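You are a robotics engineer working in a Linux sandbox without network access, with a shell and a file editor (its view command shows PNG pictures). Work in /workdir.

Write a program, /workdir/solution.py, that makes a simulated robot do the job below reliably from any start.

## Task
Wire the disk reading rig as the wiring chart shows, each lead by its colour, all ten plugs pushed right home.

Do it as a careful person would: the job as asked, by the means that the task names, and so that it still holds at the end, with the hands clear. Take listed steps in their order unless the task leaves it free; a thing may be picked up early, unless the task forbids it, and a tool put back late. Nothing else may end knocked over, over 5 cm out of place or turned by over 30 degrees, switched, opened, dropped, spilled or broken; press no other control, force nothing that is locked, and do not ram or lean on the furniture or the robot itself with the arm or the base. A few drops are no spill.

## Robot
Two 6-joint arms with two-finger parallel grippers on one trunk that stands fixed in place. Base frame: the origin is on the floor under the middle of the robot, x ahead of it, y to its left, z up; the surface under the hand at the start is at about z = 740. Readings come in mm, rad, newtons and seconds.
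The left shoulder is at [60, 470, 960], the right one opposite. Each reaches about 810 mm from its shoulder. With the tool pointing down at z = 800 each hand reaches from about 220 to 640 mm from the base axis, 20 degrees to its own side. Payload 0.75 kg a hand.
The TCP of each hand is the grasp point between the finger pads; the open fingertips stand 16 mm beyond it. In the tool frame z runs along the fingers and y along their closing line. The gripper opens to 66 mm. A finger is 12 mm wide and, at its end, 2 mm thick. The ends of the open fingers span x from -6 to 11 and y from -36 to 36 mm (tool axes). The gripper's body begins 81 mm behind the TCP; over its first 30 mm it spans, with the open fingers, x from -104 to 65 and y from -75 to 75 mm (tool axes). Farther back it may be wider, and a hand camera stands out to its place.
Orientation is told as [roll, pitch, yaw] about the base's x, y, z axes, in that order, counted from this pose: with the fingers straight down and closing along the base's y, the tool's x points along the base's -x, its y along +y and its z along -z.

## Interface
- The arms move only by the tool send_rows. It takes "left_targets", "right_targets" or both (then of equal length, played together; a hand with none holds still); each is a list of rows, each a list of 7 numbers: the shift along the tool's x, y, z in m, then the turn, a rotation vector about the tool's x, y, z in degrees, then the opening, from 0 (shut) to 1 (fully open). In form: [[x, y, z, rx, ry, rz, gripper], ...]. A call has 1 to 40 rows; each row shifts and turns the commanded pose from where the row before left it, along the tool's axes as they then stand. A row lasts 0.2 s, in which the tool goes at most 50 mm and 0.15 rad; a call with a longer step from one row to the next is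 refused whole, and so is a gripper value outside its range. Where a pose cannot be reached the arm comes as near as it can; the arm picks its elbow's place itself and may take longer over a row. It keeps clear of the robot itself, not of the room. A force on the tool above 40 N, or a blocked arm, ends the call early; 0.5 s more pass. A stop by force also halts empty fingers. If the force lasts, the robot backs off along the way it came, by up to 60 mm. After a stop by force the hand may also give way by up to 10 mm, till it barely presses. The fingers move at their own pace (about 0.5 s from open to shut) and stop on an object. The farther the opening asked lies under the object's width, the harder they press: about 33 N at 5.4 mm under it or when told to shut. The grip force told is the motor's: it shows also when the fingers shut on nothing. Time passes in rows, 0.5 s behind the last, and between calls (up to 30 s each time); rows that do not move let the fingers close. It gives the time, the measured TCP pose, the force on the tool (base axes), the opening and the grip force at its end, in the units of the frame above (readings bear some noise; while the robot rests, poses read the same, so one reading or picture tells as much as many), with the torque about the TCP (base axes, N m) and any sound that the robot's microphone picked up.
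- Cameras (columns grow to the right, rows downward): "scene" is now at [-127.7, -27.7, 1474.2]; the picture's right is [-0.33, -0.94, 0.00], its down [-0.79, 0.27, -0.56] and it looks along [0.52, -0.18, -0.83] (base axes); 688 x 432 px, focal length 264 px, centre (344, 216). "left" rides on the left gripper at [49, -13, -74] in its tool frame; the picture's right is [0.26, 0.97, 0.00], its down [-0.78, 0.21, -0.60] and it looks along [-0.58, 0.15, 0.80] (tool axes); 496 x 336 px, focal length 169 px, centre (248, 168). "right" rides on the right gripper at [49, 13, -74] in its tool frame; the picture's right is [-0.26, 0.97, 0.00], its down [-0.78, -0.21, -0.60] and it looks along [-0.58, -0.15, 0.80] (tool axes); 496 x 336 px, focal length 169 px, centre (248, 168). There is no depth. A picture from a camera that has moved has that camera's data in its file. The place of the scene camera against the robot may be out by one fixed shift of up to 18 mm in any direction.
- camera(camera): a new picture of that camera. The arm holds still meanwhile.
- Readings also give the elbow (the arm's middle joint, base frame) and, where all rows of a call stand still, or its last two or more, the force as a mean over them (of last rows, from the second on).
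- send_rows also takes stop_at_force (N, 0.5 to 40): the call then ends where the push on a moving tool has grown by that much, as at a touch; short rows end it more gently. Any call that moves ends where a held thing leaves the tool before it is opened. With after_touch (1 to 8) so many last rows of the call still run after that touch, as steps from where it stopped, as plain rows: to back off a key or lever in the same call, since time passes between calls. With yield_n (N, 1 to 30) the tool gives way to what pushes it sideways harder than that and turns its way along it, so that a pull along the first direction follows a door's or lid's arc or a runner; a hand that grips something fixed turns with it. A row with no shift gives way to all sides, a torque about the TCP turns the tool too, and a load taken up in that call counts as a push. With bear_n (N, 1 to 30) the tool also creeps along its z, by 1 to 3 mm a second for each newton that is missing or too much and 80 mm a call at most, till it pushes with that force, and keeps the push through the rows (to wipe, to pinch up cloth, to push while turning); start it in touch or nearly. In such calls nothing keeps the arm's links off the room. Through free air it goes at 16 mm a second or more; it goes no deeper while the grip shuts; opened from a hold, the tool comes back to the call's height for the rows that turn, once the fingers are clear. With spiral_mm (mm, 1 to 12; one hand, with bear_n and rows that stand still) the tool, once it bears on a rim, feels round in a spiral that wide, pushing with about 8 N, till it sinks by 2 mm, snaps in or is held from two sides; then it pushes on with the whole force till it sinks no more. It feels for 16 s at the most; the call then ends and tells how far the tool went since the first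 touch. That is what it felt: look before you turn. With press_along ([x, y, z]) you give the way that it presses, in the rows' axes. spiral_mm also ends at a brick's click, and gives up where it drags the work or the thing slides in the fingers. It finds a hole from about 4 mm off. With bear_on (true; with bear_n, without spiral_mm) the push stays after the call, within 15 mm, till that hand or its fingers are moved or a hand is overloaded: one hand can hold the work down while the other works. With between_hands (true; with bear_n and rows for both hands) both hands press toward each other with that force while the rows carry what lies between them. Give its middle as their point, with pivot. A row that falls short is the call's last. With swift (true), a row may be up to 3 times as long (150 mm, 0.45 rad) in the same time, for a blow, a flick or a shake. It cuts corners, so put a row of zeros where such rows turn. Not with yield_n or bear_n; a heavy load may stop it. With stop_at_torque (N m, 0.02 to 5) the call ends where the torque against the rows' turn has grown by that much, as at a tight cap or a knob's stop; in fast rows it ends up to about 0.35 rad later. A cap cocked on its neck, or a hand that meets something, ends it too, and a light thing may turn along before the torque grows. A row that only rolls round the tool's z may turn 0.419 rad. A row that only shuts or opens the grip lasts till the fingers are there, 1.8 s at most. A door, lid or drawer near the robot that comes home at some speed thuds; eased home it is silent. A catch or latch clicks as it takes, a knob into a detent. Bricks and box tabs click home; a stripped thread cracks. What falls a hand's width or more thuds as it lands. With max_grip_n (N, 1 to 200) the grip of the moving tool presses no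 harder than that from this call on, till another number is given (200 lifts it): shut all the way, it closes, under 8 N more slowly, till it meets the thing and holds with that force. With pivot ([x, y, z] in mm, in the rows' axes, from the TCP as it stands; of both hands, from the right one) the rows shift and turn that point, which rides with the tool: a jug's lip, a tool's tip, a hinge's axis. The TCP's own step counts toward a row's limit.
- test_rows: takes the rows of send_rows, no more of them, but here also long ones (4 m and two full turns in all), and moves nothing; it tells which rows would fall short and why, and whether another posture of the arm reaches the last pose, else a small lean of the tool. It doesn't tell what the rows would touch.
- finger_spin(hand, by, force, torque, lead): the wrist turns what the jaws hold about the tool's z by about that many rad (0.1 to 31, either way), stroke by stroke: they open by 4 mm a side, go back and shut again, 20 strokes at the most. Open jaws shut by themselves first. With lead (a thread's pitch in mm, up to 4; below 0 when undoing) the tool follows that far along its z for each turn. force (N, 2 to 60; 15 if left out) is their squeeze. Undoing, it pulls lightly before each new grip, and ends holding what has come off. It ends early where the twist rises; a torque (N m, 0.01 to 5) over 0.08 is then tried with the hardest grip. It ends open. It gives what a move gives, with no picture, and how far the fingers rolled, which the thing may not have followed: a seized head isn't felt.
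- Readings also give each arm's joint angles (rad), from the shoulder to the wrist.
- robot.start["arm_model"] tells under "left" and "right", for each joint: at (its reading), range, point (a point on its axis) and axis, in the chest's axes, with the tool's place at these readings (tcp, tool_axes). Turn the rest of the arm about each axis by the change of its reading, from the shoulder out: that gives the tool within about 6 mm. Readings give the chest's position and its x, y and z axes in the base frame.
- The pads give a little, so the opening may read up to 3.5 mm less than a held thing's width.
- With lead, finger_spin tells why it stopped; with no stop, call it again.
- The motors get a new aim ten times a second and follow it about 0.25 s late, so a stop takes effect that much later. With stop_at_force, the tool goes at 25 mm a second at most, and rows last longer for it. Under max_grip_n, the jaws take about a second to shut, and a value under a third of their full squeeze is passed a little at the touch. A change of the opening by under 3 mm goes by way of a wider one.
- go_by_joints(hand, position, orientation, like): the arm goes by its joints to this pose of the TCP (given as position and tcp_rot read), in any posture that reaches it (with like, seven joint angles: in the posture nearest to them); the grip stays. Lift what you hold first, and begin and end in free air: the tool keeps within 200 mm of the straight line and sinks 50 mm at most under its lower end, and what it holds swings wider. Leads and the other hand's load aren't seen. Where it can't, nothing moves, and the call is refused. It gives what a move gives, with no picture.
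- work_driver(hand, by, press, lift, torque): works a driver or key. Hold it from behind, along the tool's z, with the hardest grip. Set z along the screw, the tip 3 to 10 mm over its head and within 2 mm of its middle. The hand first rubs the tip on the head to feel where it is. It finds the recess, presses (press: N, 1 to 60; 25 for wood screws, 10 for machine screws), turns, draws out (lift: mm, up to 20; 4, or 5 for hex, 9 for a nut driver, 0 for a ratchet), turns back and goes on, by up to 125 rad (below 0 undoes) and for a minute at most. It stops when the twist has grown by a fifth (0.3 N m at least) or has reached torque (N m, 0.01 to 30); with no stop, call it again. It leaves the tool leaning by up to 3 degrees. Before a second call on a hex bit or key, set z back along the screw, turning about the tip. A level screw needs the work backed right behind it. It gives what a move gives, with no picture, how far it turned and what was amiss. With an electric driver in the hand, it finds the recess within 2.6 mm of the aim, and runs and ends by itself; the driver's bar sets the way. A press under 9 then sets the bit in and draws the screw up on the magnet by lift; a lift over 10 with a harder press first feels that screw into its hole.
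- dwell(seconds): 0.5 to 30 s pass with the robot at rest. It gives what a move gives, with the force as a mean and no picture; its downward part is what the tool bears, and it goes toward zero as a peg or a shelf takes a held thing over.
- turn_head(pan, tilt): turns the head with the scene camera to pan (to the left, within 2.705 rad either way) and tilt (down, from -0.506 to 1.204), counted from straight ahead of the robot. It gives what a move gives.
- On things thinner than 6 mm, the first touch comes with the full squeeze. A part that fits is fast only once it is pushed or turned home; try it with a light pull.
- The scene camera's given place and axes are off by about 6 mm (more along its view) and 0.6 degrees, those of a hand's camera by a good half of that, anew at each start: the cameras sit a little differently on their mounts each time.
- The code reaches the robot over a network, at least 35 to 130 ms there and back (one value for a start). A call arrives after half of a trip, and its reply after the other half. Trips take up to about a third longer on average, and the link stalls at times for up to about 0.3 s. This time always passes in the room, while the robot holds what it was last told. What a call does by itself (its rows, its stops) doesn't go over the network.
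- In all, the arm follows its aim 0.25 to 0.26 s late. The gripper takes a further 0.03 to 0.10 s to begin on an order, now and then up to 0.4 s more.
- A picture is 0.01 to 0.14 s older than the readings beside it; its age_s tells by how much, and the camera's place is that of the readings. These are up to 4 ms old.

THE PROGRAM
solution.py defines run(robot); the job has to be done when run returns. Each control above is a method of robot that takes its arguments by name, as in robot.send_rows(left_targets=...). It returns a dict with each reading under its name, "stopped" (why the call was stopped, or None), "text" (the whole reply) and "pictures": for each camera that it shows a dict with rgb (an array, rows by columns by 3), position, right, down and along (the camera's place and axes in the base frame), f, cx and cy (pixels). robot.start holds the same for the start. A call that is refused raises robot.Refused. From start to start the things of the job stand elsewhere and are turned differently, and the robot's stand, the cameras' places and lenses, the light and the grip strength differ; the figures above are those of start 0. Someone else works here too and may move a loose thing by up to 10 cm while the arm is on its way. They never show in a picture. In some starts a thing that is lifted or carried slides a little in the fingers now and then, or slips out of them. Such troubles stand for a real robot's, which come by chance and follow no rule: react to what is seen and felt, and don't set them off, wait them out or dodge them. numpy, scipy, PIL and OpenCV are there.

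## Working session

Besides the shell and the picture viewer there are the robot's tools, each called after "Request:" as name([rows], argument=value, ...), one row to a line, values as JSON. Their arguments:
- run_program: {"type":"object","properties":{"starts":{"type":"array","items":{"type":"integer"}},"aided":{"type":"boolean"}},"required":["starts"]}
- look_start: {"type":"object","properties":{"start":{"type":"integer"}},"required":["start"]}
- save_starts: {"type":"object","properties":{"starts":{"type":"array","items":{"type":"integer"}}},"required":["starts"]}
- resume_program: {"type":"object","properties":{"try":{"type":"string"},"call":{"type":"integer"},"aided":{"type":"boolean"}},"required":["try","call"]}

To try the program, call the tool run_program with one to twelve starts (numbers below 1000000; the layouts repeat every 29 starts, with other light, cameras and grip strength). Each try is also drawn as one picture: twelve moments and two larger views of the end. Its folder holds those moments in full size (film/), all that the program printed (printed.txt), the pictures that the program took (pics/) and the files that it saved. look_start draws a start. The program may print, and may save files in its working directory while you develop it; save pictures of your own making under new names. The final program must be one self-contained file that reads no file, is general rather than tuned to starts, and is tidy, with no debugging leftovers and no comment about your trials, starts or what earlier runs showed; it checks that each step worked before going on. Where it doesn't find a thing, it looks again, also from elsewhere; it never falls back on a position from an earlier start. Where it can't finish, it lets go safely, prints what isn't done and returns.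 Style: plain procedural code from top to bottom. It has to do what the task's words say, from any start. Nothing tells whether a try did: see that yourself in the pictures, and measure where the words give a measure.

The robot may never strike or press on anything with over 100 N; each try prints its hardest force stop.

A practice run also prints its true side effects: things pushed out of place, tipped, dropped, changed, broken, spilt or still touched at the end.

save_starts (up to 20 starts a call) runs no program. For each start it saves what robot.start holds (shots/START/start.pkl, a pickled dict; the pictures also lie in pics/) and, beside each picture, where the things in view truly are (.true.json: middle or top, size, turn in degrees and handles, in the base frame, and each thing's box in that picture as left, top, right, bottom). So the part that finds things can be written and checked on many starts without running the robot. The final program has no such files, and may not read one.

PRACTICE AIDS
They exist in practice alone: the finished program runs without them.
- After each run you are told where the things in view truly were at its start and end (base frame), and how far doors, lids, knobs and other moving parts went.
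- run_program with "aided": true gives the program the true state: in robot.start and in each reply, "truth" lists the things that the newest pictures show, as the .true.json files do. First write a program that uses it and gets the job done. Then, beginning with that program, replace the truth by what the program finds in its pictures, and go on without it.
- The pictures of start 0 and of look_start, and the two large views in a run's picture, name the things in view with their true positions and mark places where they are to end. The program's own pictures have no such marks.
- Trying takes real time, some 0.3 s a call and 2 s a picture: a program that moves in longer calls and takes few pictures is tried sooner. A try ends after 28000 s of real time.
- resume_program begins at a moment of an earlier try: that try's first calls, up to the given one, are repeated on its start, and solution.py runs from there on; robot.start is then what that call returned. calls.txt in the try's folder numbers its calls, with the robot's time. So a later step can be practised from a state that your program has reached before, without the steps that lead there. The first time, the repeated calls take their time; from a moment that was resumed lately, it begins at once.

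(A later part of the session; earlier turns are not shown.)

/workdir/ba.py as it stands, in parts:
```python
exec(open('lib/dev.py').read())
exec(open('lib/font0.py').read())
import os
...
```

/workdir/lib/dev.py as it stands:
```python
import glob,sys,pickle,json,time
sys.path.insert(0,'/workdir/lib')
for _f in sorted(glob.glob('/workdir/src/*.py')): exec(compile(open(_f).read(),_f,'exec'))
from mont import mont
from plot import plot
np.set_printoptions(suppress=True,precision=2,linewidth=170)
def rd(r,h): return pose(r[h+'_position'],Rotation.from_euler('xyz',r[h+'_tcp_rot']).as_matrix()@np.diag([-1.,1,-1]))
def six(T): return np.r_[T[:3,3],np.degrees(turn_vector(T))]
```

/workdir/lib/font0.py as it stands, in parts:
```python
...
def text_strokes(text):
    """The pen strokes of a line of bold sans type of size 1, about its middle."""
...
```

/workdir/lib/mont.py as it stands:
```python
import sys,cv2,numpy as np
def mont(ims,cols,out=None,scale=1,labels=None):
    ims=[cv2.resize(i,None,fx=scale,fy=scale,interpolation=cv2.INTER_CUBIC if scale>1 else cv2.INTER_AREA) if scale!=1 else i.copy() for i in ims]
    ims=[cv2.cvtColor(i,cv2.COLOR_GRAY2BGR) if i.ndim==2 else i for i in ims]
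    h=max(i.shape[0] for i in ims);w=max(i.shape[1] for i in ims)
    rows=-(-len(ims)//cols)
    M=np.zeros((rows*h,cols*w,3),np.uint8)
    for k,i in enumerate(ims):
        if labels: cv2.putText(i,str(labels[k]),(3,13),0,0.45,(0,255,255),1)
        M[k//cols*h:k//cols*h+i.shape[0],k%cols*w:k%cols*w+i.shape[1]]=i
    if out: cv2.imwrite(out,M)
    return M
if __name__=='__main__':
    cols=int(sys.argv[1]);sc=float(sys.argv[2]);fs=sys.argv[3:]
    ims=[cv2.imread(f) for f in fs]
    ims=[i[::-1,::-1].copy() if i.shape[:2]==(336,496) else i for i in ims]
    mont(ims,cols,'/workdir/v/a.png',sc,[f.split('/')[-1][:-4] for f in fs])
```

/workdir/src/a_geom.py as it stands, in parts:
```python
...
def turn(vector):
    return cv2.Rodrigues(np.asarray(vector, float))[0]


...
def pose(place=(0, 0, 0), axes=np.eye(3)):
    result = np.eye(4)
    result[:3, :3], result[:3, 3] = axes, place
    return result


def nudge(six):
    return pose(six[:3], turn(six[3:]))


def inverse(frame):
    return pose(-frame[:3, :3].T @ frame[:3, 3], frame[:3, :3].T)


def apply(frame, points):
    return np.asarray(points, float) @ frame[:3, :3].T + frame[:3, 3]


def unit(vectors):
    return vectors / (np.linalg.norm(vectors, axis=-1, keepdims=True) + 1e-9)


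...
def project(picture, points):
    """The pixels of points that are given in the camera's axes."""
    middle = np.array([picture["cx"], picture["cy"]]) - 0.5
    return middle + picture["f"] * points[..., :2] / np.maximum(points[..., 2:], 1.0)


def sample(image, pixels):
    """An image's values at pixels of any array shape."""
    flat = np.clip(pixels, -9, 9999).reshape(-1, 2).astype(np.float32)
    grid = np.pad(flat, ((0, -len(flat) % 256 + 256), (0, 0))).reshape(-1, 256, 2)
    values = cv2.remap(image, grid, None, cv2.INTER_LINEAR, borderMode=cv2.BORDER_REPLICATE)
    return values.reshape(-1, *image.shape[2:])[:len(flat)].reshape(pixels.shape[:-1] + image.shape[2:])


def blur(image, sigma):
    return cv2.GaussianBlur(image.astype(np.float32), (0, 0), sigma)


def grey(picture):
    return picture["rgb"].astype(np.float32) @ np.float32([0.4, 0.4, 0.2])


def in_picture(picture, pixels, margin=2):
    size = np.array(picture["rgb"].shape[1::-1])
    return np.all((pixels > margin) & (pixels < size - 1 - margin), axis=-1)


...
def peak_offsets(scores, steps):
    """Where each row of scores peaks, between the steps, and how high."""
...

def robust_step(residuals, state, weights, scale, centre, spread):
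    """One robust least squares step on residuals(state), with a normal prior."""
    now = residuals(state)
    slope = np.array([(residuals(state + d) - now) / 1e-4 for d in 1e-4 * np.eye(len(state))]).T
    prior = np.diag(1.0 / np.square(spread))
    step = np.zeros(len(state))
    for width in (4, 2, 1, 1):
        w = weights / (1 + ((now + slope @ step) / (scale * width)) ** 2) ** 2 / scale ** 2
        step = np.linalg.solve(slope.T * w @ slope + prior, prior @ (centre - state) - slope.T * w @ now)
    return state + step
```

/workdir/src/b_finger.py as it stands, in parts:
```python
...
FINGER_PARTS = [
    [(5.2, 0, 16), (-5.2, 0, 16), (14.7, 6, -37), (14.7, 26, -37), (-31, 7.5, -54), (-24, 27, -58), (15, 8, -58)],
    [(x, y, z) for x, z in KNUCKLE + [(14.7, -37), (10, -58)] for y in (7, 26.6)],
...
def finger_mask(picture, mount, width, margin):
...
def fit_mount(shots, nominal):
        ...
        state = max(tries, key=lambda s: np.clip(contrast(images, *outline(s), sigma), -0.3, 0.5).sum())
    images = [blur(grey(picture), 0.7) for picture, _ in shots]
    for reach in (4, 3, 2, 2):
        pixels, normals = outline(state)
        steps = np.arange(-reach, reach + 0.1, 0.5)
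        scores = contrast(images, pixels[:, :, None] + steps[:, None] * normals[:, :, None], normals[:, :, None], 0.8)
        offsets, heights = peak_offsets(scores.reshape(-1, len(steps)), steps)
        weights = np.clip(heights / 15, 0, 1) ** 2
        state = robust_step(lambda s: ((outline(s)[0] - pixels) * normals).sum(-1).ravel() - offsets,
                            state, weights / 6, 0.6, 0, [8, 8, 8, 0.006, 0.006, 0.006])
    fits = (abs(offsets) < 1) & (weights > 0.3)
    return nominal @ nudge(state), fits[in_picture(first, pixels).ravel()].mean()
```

View /workdir/v/a.png

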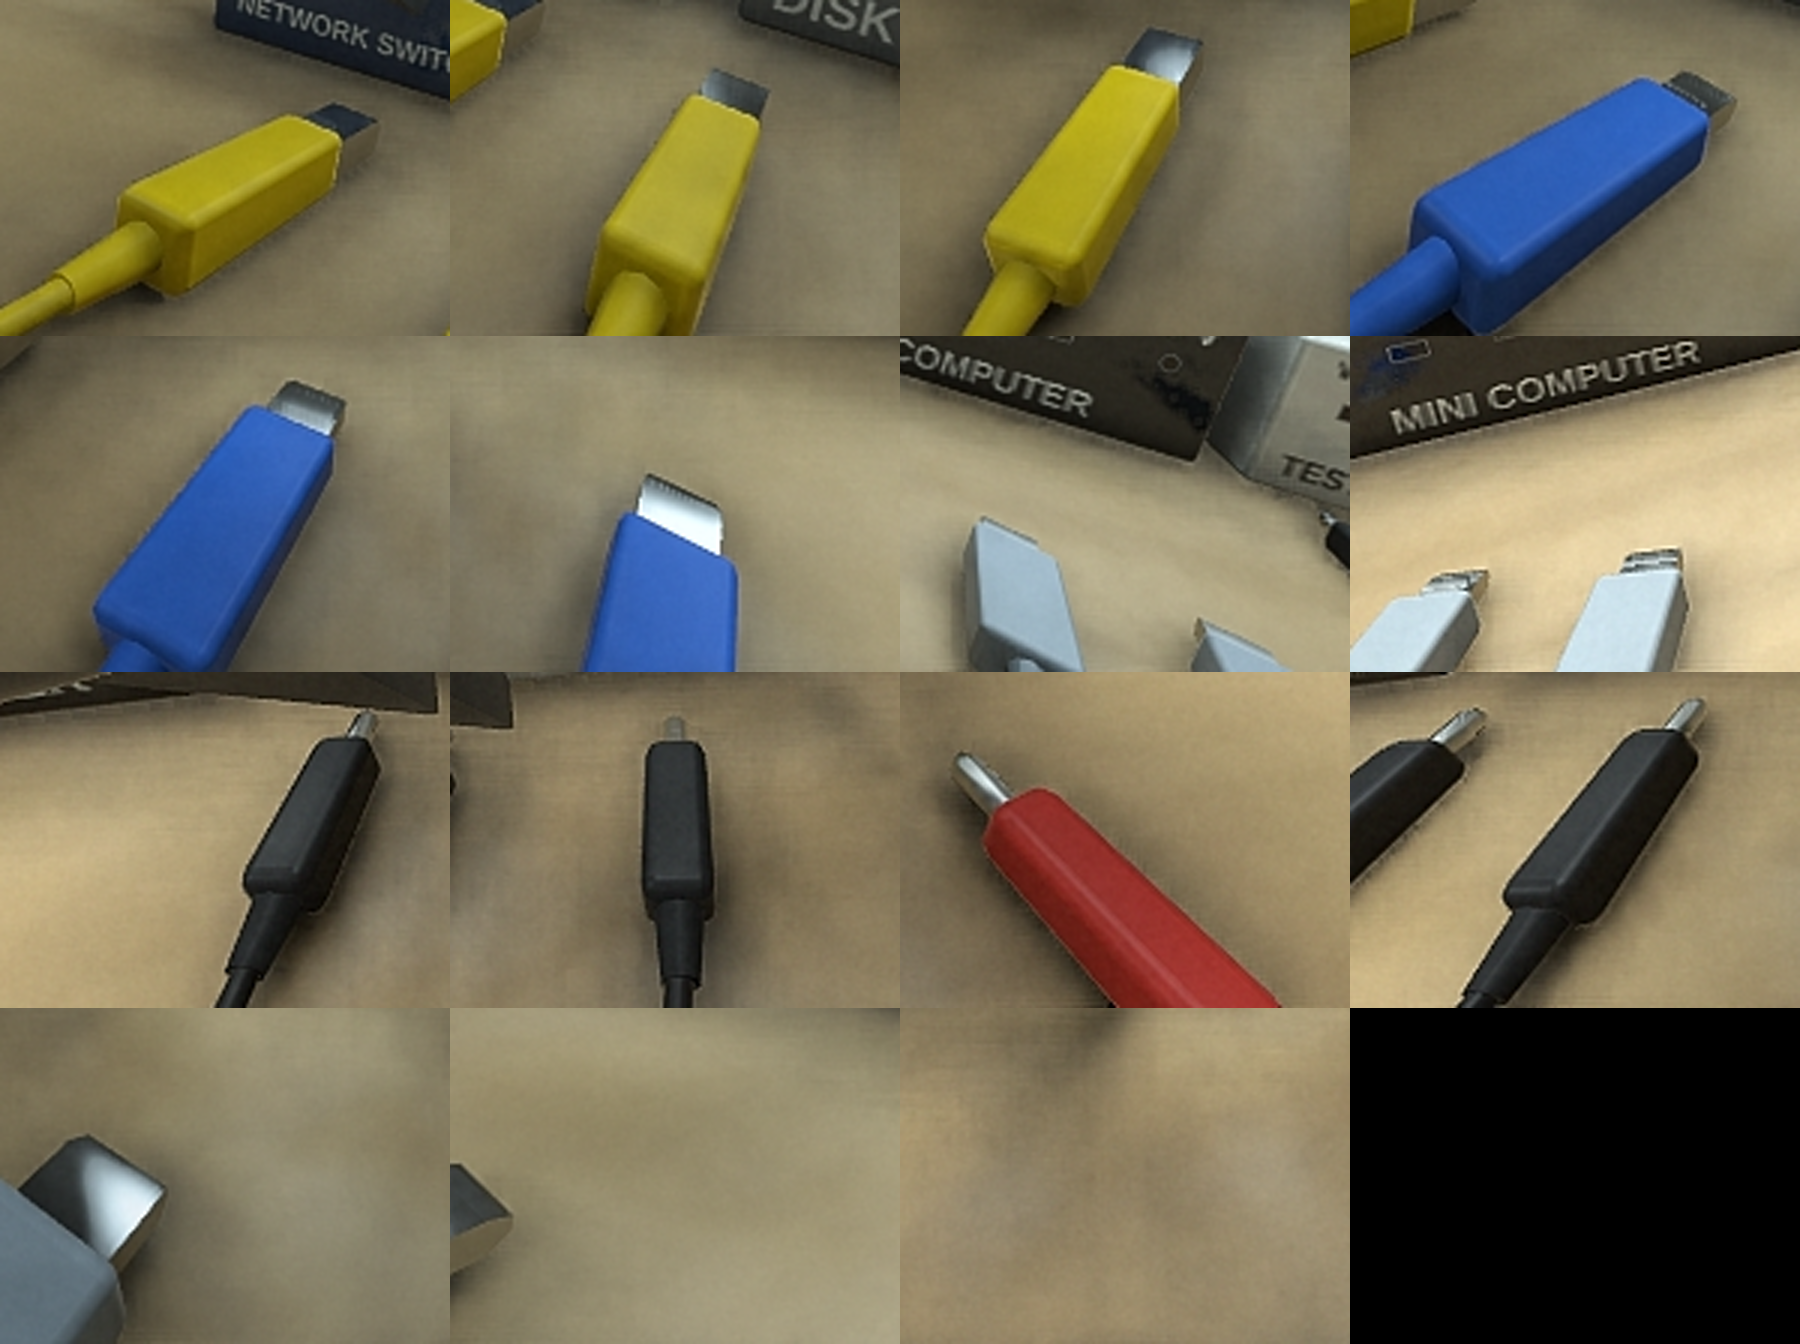

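```bash
cd /workdir; python3 - <<'E'
s=open('src/a_geom.py').read()
i=s.index('def robust_step')
s=s[:i]+'''def slopes(residuals, state):
    now = residuals(state)
    return now, np.array([(residuals(state + d) - now) / 1e-4 for d in 1e-4 * np.eye(len(state))]).T


def robust_step(residuals, state, weights, scale, prior):
    """One robust least squares step; prior is the precision of a belief that the state is zero.

    Gives the new state and its precision.
    """
    now, slope = slopes(residuals, state)
    step = np.zeros(len(state))
    for width in (6, 3, 1.5, 1, 1):
        w = weights / (1 + ((now + slope @ step) / (2 * scale * width)) ** 2) ** 2 / scale ** 2
        precision = slope.T * w @ slope + prior
        step = np.linalg.solve(precision, -prior @ state - slope.T * w @ now)
    return state + step, precision


def within(*spreads):
    """The precision for these spreads: three in mm, then three in degrees."""
    return np.diag(1.0 / np.r_[spreads[:3], np.radians(spreads[3:])] ** 2)


'''
open('src/a_geom.py','w').write(s)
s=open('src/b_finger.py').read()
s=s.replace("state = robust_step(lambda","state, _ = robust_step(lambda").replace("                            state, weights / 6, 0.6, 0, [8, 8, 8, 0.006, 0.006, 0.006])","                               state, weights / 12, 0.4, within(8, 8, 8, 0.3, 0.3, 0.3))").replace("(-24, 27, -58), (15, 8, -58)]","(-27, 7.5, -59), (-24, 27, -58)]")
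open('src/b_finger.py','w').write(s)
open('src/c_rig.py','w').write('''# ---------------------------------------------------------------- the row of devices
# The rig's frame: the origin is on the table under the middle of the computer's face, x runs into
# the sockets, y to the left and z up. A hand's camera finds its own pose from the faces' lettering.

SOCKET_Z, LABEL_Z = 38.0, 54.3
HOLES = {"network": (12.9, 9.2), "data": (13.2, 5.7), "video": (15.2, 5.7), "power": (6.5, 6.5)}
# box: middle y, width, depth, height. title: words, z, type size. sockets: label, y, type size, kind.
DEVICES = {
    "switch": dict(box=(287, 96, 75, 64), top=(60, 90, 140), face=35, ink=125, title=("NETWORK SWITCH", 10.0, 8.35),
                   sockets=[("1", 315, 14, "network"), ("2", 283, 14, "network"), ("3", 253, 14, "network")]),
    "dock": dict(box=(173, 96, 40, 64), top=(130, 140, 148), face=56, ink=135, title=("DISK DOCK", 10.0, 14.0),
                 sockets=[("CHARGE", 197, 6.8, "data"), ("DATA", 159, 11.1, "data")]),
    "computer": dict(box=(0, 214, 100, 66), top=(75, 78, 82), face=34, ink=145, title=("MINI COMPUTER", 10.35, 15.0),
                     sockets=[("NET", 85, 14.1, "network"), ("FAST", 47, 11.5, "data"), ("SLOW", 9, 9.7, "data"),
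                              ("VIDEO", -36, 9.4, "video"), ("19 V", -82, 13.8, "power")]),
    "screen": dict(box=(-177, 104, 55, 64), top=(225, 225, 215), face=118, ink=20, title=("TEST SCREEN", 10.1, 12.2),
                   sockets=[("VIDEO", -153, 9.4, "video"), ("12 V", -203, 13.8, "power")]),
    "supply": dict(box=(-297, 104, 130, 70), top=(70, 125, 85), face=47, ink=143, title=("BENCH SUPPLY", 11.25, 11.0),
                   sockets=[("19 V", -263, 13.8, "power"), ("12 V", -297, 13.8, "power"),
                            ("5 V", -331, 13.8, "power")]),
}
SOCKETS = {f"{name} {label}": (y, kind) for name, device in DEVICES.items() for label, y, _, kind in device["sockets"]}
'''+open('lib/font0.py').read()+'''

def face_pixels(places, scale):
    """Where (y, z) lies in a head-on drawing of the faces with that many pixels to the mm."""
    return ([400, 110] - np.asarray(places, float)) * scale - 0.5


def draw_faces():
    """The faces seen head on at 2 pixels to the mm, and the (y, z, width) of their marks."""
    fine = 12
    image = np.full((150 * fine, 810 * fine), 50, np.uint8)
    marks = []

    def spots(places):
        return np.round(face_pixels(places, fine)).astype(np.int32)

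    square = np.array([(-0.5, -0.5), (-0.5, 0.5), (0.5, 0.5), (0.5, -0.5)])
    circle = np.array([(np.cos(a) / 2, np.sin(a) / 2) for a in np.arange(0, 6.28, 0.1)])
    for device in DEVICES.values():
        middle, width, _, height = device["box"]
        cv2.fillPoly(image, [spots(square * (width + 12, height + 30) + (middle, height / 2))], device["face"])
        words = [(device["title"][0], middle, *device["title"][1:])]
        for label, y, size, kind in device["sockets"]:
            words.append((label, y, LABEL_Z, size))
            for rim, shade in ((1.1, 115), (0, 29)):
                shape = (circle if kind == "power" else square) * np.add(HOLES[kind], rim)
                cv2.fillPoly(image, [spots(shape + (y, SOCKET_Z))], shade)
            marks.append((y, SOCKET_Z, HOLES[kind][0] + 5))
        for text, y, z, size in words:
            strokes = [s * (-size, size) + (y, z) for s in text_strokes(text)]
            cv2.polylines(image, [spots(s) for s in strokes], False, device["ink"], round(0.13 * size * fine))
            length = np.ptp(np.concatenate(strokes)[:, 0]) + 4
            count = max(1, round(length / 9))
            marks += [(y + (k - (count - 1) / 2) * (length - 12) / max(count - 1, 1), z, 12) for k in range(count)]
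    return cv2.resize(image.astype(np.float32), None, fx=2 / fine, fy=2 / fine, interpolation=cv2.INTER_AREA), marks


FACES, MARKS = draw_faces()
FACE_POINTS = np.stack(np.meshgrid(0, 399.75 - np.arange(1620) / 2, 109.75 - np.arange(300) / 2), -1)[:, 0]
FACE_POINTS = FACE_POINTS.transpose(1, 0, 2)
FACES_BLURRED = {sigma: blur(FACES, sigma) - blur(FACES, np.hypot(sigma, 6)) for sigma in (1.2, 1.7, 2.3, 3.0, 4.0)}


def match_marks(picture, camera, hidden, reach):
    """Marks found within reach (mm) of where the camera's pose puts them: points, pixels and weights."""
    to_camera = inverse(camera)
    pixels = np.clip(project(picture, apply(to_camera, FACE_POINTS)), -9, 9999).astype(np.float32)
    seen = in_picture(picture, pixels) & (cv2.remap(hidden, pixels, None, cv2.INTER_NEAREST) == 0)
    view = cv2.remap(grey(picture), pixels, None, cv2.INTER_CUBIC) * seen
    view = (blur(view, 0.8) / (blur(seen, 0.8) + 1e-3) - blur(view, 6) / (blur(seen, 6) + 1e-3)) * seen
    slack = int(2 * reach)
    steps = np.arange(-slack, slack + 1) / 2
    found = []
    for y, z, width in MARKS:
        column, row = np.round(face_pixels((y, z), 2)).astype(int)
        half = int(width + (10 if reach > 8 else 0))
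        window = np.s_[row - 13:row + 14, column - half:column + half + 1]
        sharpness = np.linalg.norm(pixels[row, column + 1] - pixels[row, column - 1])
        if seen[window].mean() < (0.8 if reach > 8 else 0.95) or sharpness < 0.42:
            continue
        drawn = FACES_BLURRED[min(FACES_BLURRED, key=lambda s: abs(s - np.hypot(0.8, 1.6 / sharpness)))]
        around = view[row - 13 - slack:row + 14 + slack, column - half - slack:column + half + 1 + slack]
        scores = cv2.matchTemplate(around, drawn[window], cv2.TM_CCOEFF_NORMED)
        i, j = np.unravel_index(scores.argmax(), scores.shape)
        if scores[i, j] > 0.62 and 0 < min(i, j) and max(i, j) < 2 * slack:
            shift = peak_offsets(np.array([scores[i], scores[:, j]]), steps)[0]
            point = FACE_POINTS[row, column]
            pixel = project(picture, apply(to_camera, point - [0, *shift]))
            found.append([*point, *pixel, min(1, 0.1 / (1.001 - scores[i, j])) ** 2])
    found = np.reshape(found, (-1, 6))
    return found[:, :3], found[:, 3:5], found[:, 5]


def shifted(tool, six):
    """A pose shifted, and turned about its own origin, in the outer frame's axes."""
    return pose(tool[:3, 3] + six[:3], turn(six[3:]) @ tool[:3, :3])


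def fit_to_faces(picture, tool, mount, hidden, prior, reach):
    """The correction of a tool's pose in the rig's frame that its picture shows, with its precision."""
    state = np.zeros(6)
    chance = np.random.default_rng(0)
    for reach in [r for r in (35, 12) if r < 2 * reach] + [5, 1.5]:
        points, pixels, weights = match_marks(picture, shifted(tool, state) @ mount, hidden, reach)
        if len(points) < 6:
            return None

        def misses(s):
            return (project(picture, apply(inverse(shifted(tool, s) @ mount), points)) - pixels).ravel()

        scale = 1.0 if reach > 8 else 0.25
        if reach > 2:
            now, slope = slopes(misses, state)
            picks = 2 * chance.integers(len(points), size=(400, 3))
            picks = np.c_[picks, picks + 1]
            across = slope[picks].transpose(0, 2, 1) / scale ** 2
            tries = np.linalg.solve(across @ slope[picks] + prior,
                                    -across @ now[picks][..., None] - (prior @ state)[:, None])[..., 0]
            left = ((now + tries @ slope.T) ** 2).reshape(400, -1, 2).sum(2)
            state = state + tries[np.exp(-left / (4 * scale) ** 2).sum(1).argmax()]
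        for _ in range(2):
            near = np.linalg.norm(misses(state).reshape(-1, 2), axis=1) < 8 * scale
            state, precision = robust_step(misses, state, np.repeat(weights * near, 2), scale, prior)
    good = np.linalg.norm(misses(state).reshape(-1, 2), axis=1) < 0.7
    return (state, precision) if good.sum() >= max(6, 0.6 * len(good)) else None


''')
E
cat > t.py <<'E'
exec(open('lib/dev.py').read())
o,st,log,pics=pickle.load(open('runs/003_start13/log.pkl','rb'));M=pickle.load(open('mount13.pkl','rb'))
V=[(p[1],p[2],rd(p[3],p[1])) for p in pics if p[0]=='rig']
C=pickle.load(open('ba13.pkl','rb'))[0];out=[];rng=np.random.default_rng(1);E=[]
for (h,p,T),c in zip(V,C):
    T0=shifted(pose(-o)@T,rng.normal(size=6)*[8,8,4,.04,.04,.04]);t=time.time()
    r=fit_to_faces(p,T0,M[h],finger_mask(p,M[h],66,3),within(20,20,10,4,4,4),35)
    if r is None: print('fail');r=fit_to_faces(p,T0:=c@inverse(M[h]),M[h],finger_mask(p,M[h],66,3),within(20,20,10,4,4,4),5)
    c2=shifted(T0,r[0])@M[h];out.append((h,p,T,c2));E.append(np.r_[c2[:3,3]-c[:3,3]*1.011,six(c2@inverse(c))[3:],np.sqrt(np.diag(np.linalg.inv(r[1])))*[1,1,1,57,57,57],time.time()-t])
print(np.mean(E,0),np.std(E,0),np.max(np.abs(E),0),sep='\n')
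pickle.dump(out,open('v13.pkl','wb'))
E
python3 t.py
```

```text
fail
fail
fail
fail
[ 0.03  0.16  0.06 -0.07  0.09 -0.05  0.31  0.23  0.38  0.07  0.38  0.14  0.32]
[0.64 0.34 1.08 0.04 0.4  0.09 0.29 0.66 0.72 0.08 0.29 0.24 0.03]
[1.53 1.29 4.02 0.18 1.11 0.34 1.63 4.09 3.76 0.42 1.36 1.29 0.39]
```

```bash
cd /workdir; cat > t.py <<'E'
exec(open('lib/dev.py').read())
V=pickle.load(open('v13.pkl','rb'));C=pickle.load(open('ba13.pkl','rb'))[0]
C=[pose(axes=turn([-.0007,0,0]))@pose(c[:3,3]*1.011,c[:3,:3]) for c in C]
tr=[t for t in json.load(open('shots/13/pics/000_scene.true.json'))['things'] if 'plug' in t['name']]
k=np.arange(60)+.5;BALL=np.c_[np.sqrt(1-(k/30-1)**2)*np.cos(k*2.39996),np.sqrt(1-(k/30-1)**2)*np.sin(k*2.39996),k/30-1]
BALL=np.concatenate([abs(BALL),np.eye(3)]);COR=np.array([(a,b,c) for a in(-1,1) for b in(-1,1) for c in(-1,1)])
RING=np.array([(0,np.cos(a),np.sin(a)) for a in np.arange(24)*np.pi/12])
def parts(d):
    L,W,H,r,bl,r0,r1=d
    return [(COR[:,None]*(np.array([L,W,H])/2-r+r*BALL)).reshape(-1,3),np.r_[RING*r0+[-L/2,0,0],RING*r1+[-L/2-bl,0,0]]]
def samples(p,T,P):
    U=[project(p,apply(T,x)).astype('f4') for x in P];Hs=[cv2.convexHull(u,returnPoints=False)[:,0] for u in U];out=[];off=0
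    for k,(u,h) in enumerate(zip(U,Hs)):
        h=np.r_[h,h[0]];d=np.diff(u[h],axis=0);l=np.r_[0,np.cumsum(np.linalg.norm(d,axis=1))]
        for s in np.arange(0,l[-1],1.5):
            j=np.searchsorted(l,s,'right')-1;t=(s-l[j])/(l[j+1]-l[j]);q=u[h[j]]+t*d[j]
            if cv2.pointPolygonTest(U[1-k][Hs[1-k]],tuple(map(float,q)),True)<-1.5: out.append((h[j]+off,h[j+1]+off,t,*q,*unit(np.array([d[j,1],-d[j,0]]))))
        off+=len(u)
    return np.array(out)
ims=[];RES=[]
for t in tr:
    col=t['name'].split()[0]
    T0=pose(np.array(t['centre'])-[512,42,739.],turn([0,0,np.radians(t['yaw']+90)]))@pose([-5,0,0])
    d0=np.array([31,t['size'][0],t['size'][1],1.8,16,4.,2.7]);x=np.zeros(13)
    def like(rgb):
        r,g,b=np.moveaxis(rgb+8,-1,0)
        return np.clip({'yellow':(.62-b/g)*3,'red':(r/g-1.3),'blue':(b/r-.7),'grey':(b/r-.7)*3,'black':(95-r)/40}[col],0,1)
    for reach in(14,12,10,8,6,4,3,2,2):
        S=[]
        for (h,p,_,_),c in zip(V,C):
            T=inverse(c)@T0@nudge(x[:6])
            if T[2,3]<40 or T[2,3]>190 or not in_picture(p,project(p,T[:3,3])): continue
            s=samples(p,T,parts(d0+x[6:]));s=s[in_picture(p,s[:,3:5],5)]
            st=np.arange(-reach,reach+.1,.5);q=s[:,None,3:5]+st[:,None]*s[:,None,5:];n=s[:,None,5:];im=blur(p['rgb'],.6)
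            sc=np.linalg.norm(sample(im,q+.7*n)-sample(im,q-.7*n),axis=-1)*(like(sample(im,q-2.5*n))-like(sample(im,q+2.5*n))>.35)
            o_,hh=peak_offsets(sc,st);S.append((p,inverse(c),s,o_,np.clip(hh/20,0,1)))
        def res(x):
            P=np.concatenate(parts(d0+x[6:]));T=T0@nudge(x[:6])
            return np.concatenate([((project(p,apply(ic@T,P[s[:,0].astype(int)]*(1-s[:,2:3])+P[s[:,1].astype(int)]*s[:,2:3]))-s[:,3:5])*s[:,5:]).sum(1)-o_ for p,ic,s,o_,w in S])
        x,_=robust_step(res,x,np.concatenate([s[4] for s in S])/5,max(.3,reach/7),np.diag(1/np.r_[9,9,2,.02,.02,.1,np.array([2,1,1,1,3,1,1])*(1 if reach<7 else .01)]**2))
    T=T0@nudge(x[:6]);print(col,len(S),six(T),d0+x[6:],'floor %.2f'%(T[2,3]-(d0[2]+x[8])/2),np.median(abs(res(x))).round(2),np.array(t['centre'])-apply(T,[(t['size'][2]-d0[0]-x[6])/2,0,0]))
    for p,ic,s,o_,w in sorted(S,key=lambda s:-len(s[2]))[:2]:
        c=np.round(project(p,(ic@T)[:3,3])).astype(int);im=cv2.resize(cv2.getRectSubPix(p['rgb'][...,::-1].copy(),(121,121),tuple(map(float,c))),None,fx=3,fy=3,interpolation=cv2.INTER_CUBIC)
        hw=np.array(HOLES[t['name'].split()[1]])/2-.6;xe=t['size'][2]-(d0[0]+x[6])/2
        for q in np.r_[s[:,3:5],project(p,apply(ic@T,[(xe,a*hw[0],b*hw[1]) for a in(-1,1) for b in(-1,1)]))]: cv2.circle(im,tuple(map(int,(q-c+60.5)*3)),1,(255,0,255),-1)
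        ims.append(im[::-1,::-1])
mont(ims,5,'v/a.png')
E
time python3 t.py
```

```text
yellow 7 [-59.15 267.79   5.25  -0.11   0.95  -7.09] [30.4  13.92 12.9   2.27 18.41  3.48  1.36] floor -1.20 0.34 [496.9   34.98 740.85]
yellow 7 [-64.88 215.97   5.21   0.97  -0.02  -5.21] [30.37 13.96 13.29  2.44 13.37  3.88  2.1 ] floor -1.44 0.28 [497.59  34.6  740.8 ]
blue 7 [-68.83 155.5    3.94  -1.09  -0.06 -13.65] [31.53 16.67 10.09  1.89 17.58  4.1   1.9 ] floor -1.10 0.24 [497.23  35.61 741.04]
blue 4 [-80.77 108.84   3.82  -0.73   0.71 -17.59] [31.83 16.61 10.71  2.31 19.31  3.8   1.79] floor -1.53 0.2 [497.4   35.54 741.23]
grey 3 [-103.31    2.67    3.31    0.07    0.45  -11.35] [33.02 20.22 12.23  1.92 13.9   1.6   0.5 ] floor -2.81 0.17 [496.4   35.11 742.72]
grey 2 [-114.48  -47.98    3.27   -0.06    0.79  -12.18] [32.31 20.48 12.49  2.07 15.32  1.65  0.46] floor -2.98 0.17 [496.23  35.89 742.79]
black 15 [ -45.48 -132.93    4.81   -0.07    0.43   -5.04] [33.96 11.61 11.85  2.98 18.21  2.61  1.66] floor -1.12 0.3 [500.47  35.2  741.21]
black 11 [ -51.81 -184.42    4.81    0.37   -0.01   -6.14] [36.51 11.57 11.84  2.94 19.4   1.89  2.09] floor -1.11 0.34 [503.08  34.6  741.19]
red 2 [ -96.06 -264.63    7.66   -0.09    0.52   16.4 ] [29.15 11.54 11.57  3.15 21.98  3.57  1.15] floor 1.88 0.16 [499.85  30.1  738.39]
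red 5 [ -78.29 -318.58    5.37   -0.31   -0.6    16.68] [29.56 11.48 12.7   3.1  15.87  3.66  2.47] floor -0.98 0.22 [496.29  34.08 740.58]
real	0m5.532s
user	0m5.463s
sys	0m0.178s
```

View /workdir/v/a.png

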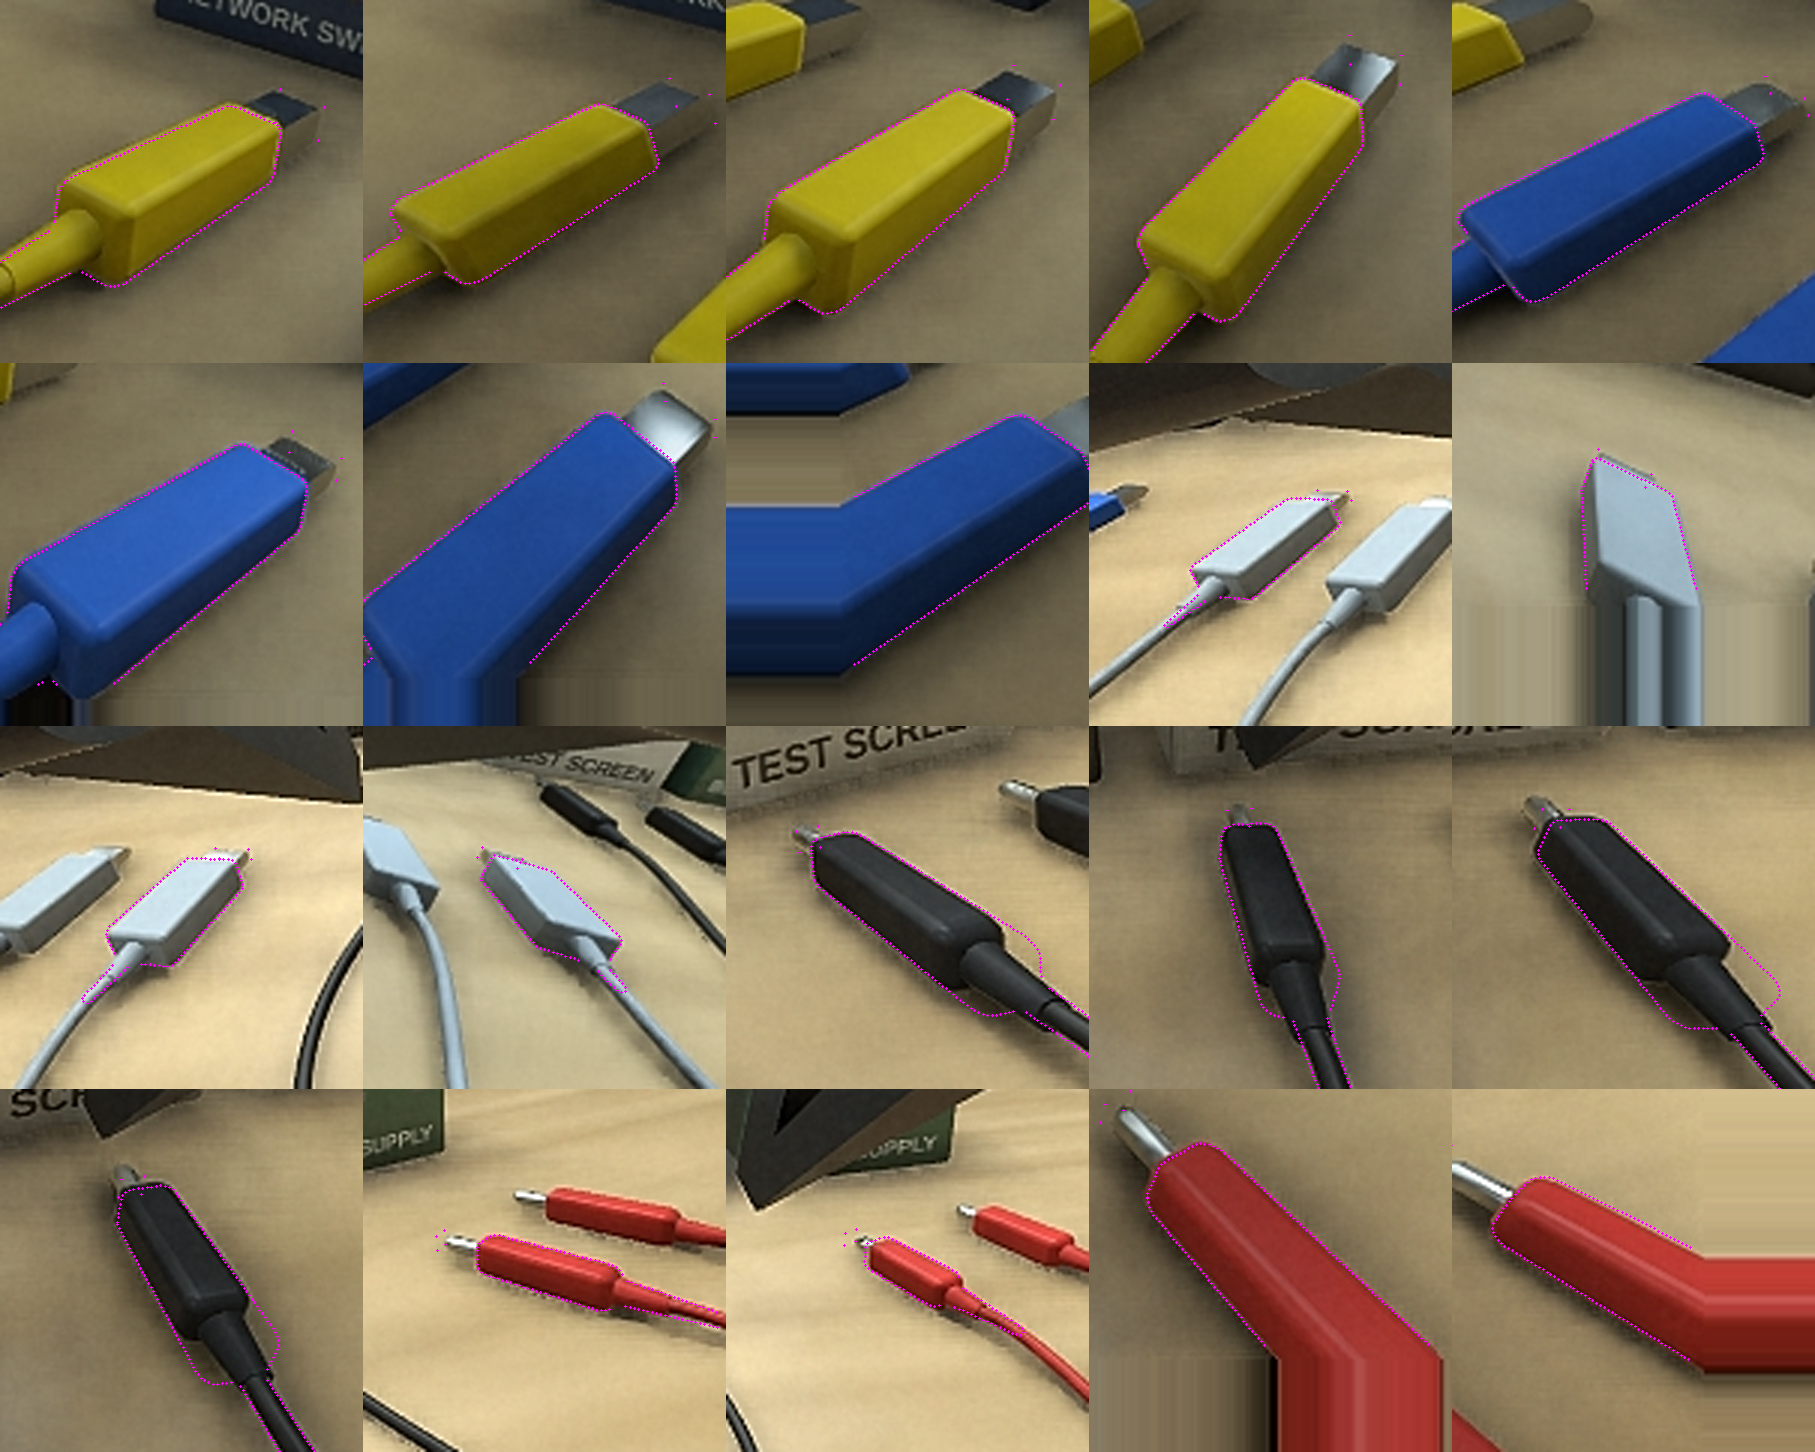

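```bash
cd /workdir; sed -i 's/\[512,42,739.\]/[497,35,741.2]/; s/(14,12,10,8,6,4,3,2,2)/(4,3,3,2,2,2)/; s/1.8,16,4.,2.7/2.2,13,3.8,2.4/; s/\[2,1,1,1,3,1,1\]/[2,1,1,1,.1,1,1]/;s/T\[2,3\]>190/T[2,3]>240/' t.py; python3 t.py; cp t.py dims.py
```

```text
yellow 9 [-59.12 267.79   5.2   -0.07   0.69  -7.01] [30.37 13.91 12.9   2.25 12.99  3.92  1.43] floor -1.25 0.34 [496.85  34.98 740.88]
yellow 8 [-64.87 215.97   5.2    0.97   0.    -5.21] [30.36 13.95 13.29  2.43 13.    3.89  2.13] floor -1.44 0.29 [497.58  34.61 740.8 ]
blue 8 [-68.83 155.5    3.94  -1.12   0.01 -13.64] [31.55 16.68 10.13  1.92 13.    4.02  2.55] floor -1.12 0.24 [497.24  35.61 741.05]
blue 6 [-80.72 108.89   3.71  -0.82   0.58 -17.48] [31.87 16.69 10.58  2.31 13.    3.89  2.3 ] floor -1.58 0.19 [497.37  35.48 741.33]
grey 3 [-103.17    2.62    3.27    0.22    0.42  -11.54] [33.45 20.33 12.36  2.13 13.    1.79  0.48] floor -2.91 0.16 [496.47  35.14 742.76]
grey 2 [-114.52  -47.97    3.27   -0.06    0.53  -11.87] [32.4  20.6  12.64  2.33 13.    1.87  0.58] floor -3.05 0.15 [496.31  35.86 742.77]
black 16 [ -43.23 -133.11    4.78    0.29    0.25   -5.5 ] [29.62 11.68 11.88  3.09 12.98  3.91  2.01] floor -1.16 0.22 [496.07  35.61 741.24]
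black 12 [ -48.23 -184.85    4.8     0.12    0.27   -5.66] [29.58 11.63 11.89  3.   13.    4.12  2.01] floor -1.14 0.27 [496.05  35.36 741.22]
red 2 [ -95.75 -265.22    7.26   -0.18    0.94   15.73] [29.56 11.52 11.82  3.37 13.    3.86  1.66] floor 1.36 0.19 [499.73  30.81 738.82]
red 6 [ -78.2  -318.6     5.3    -0.2    -0.82   16.82] [29.46 11.47 12.52  2.97 13.    3.79  2.46] floor -0.96 0.29 [496.16  34.07 740.63]
```

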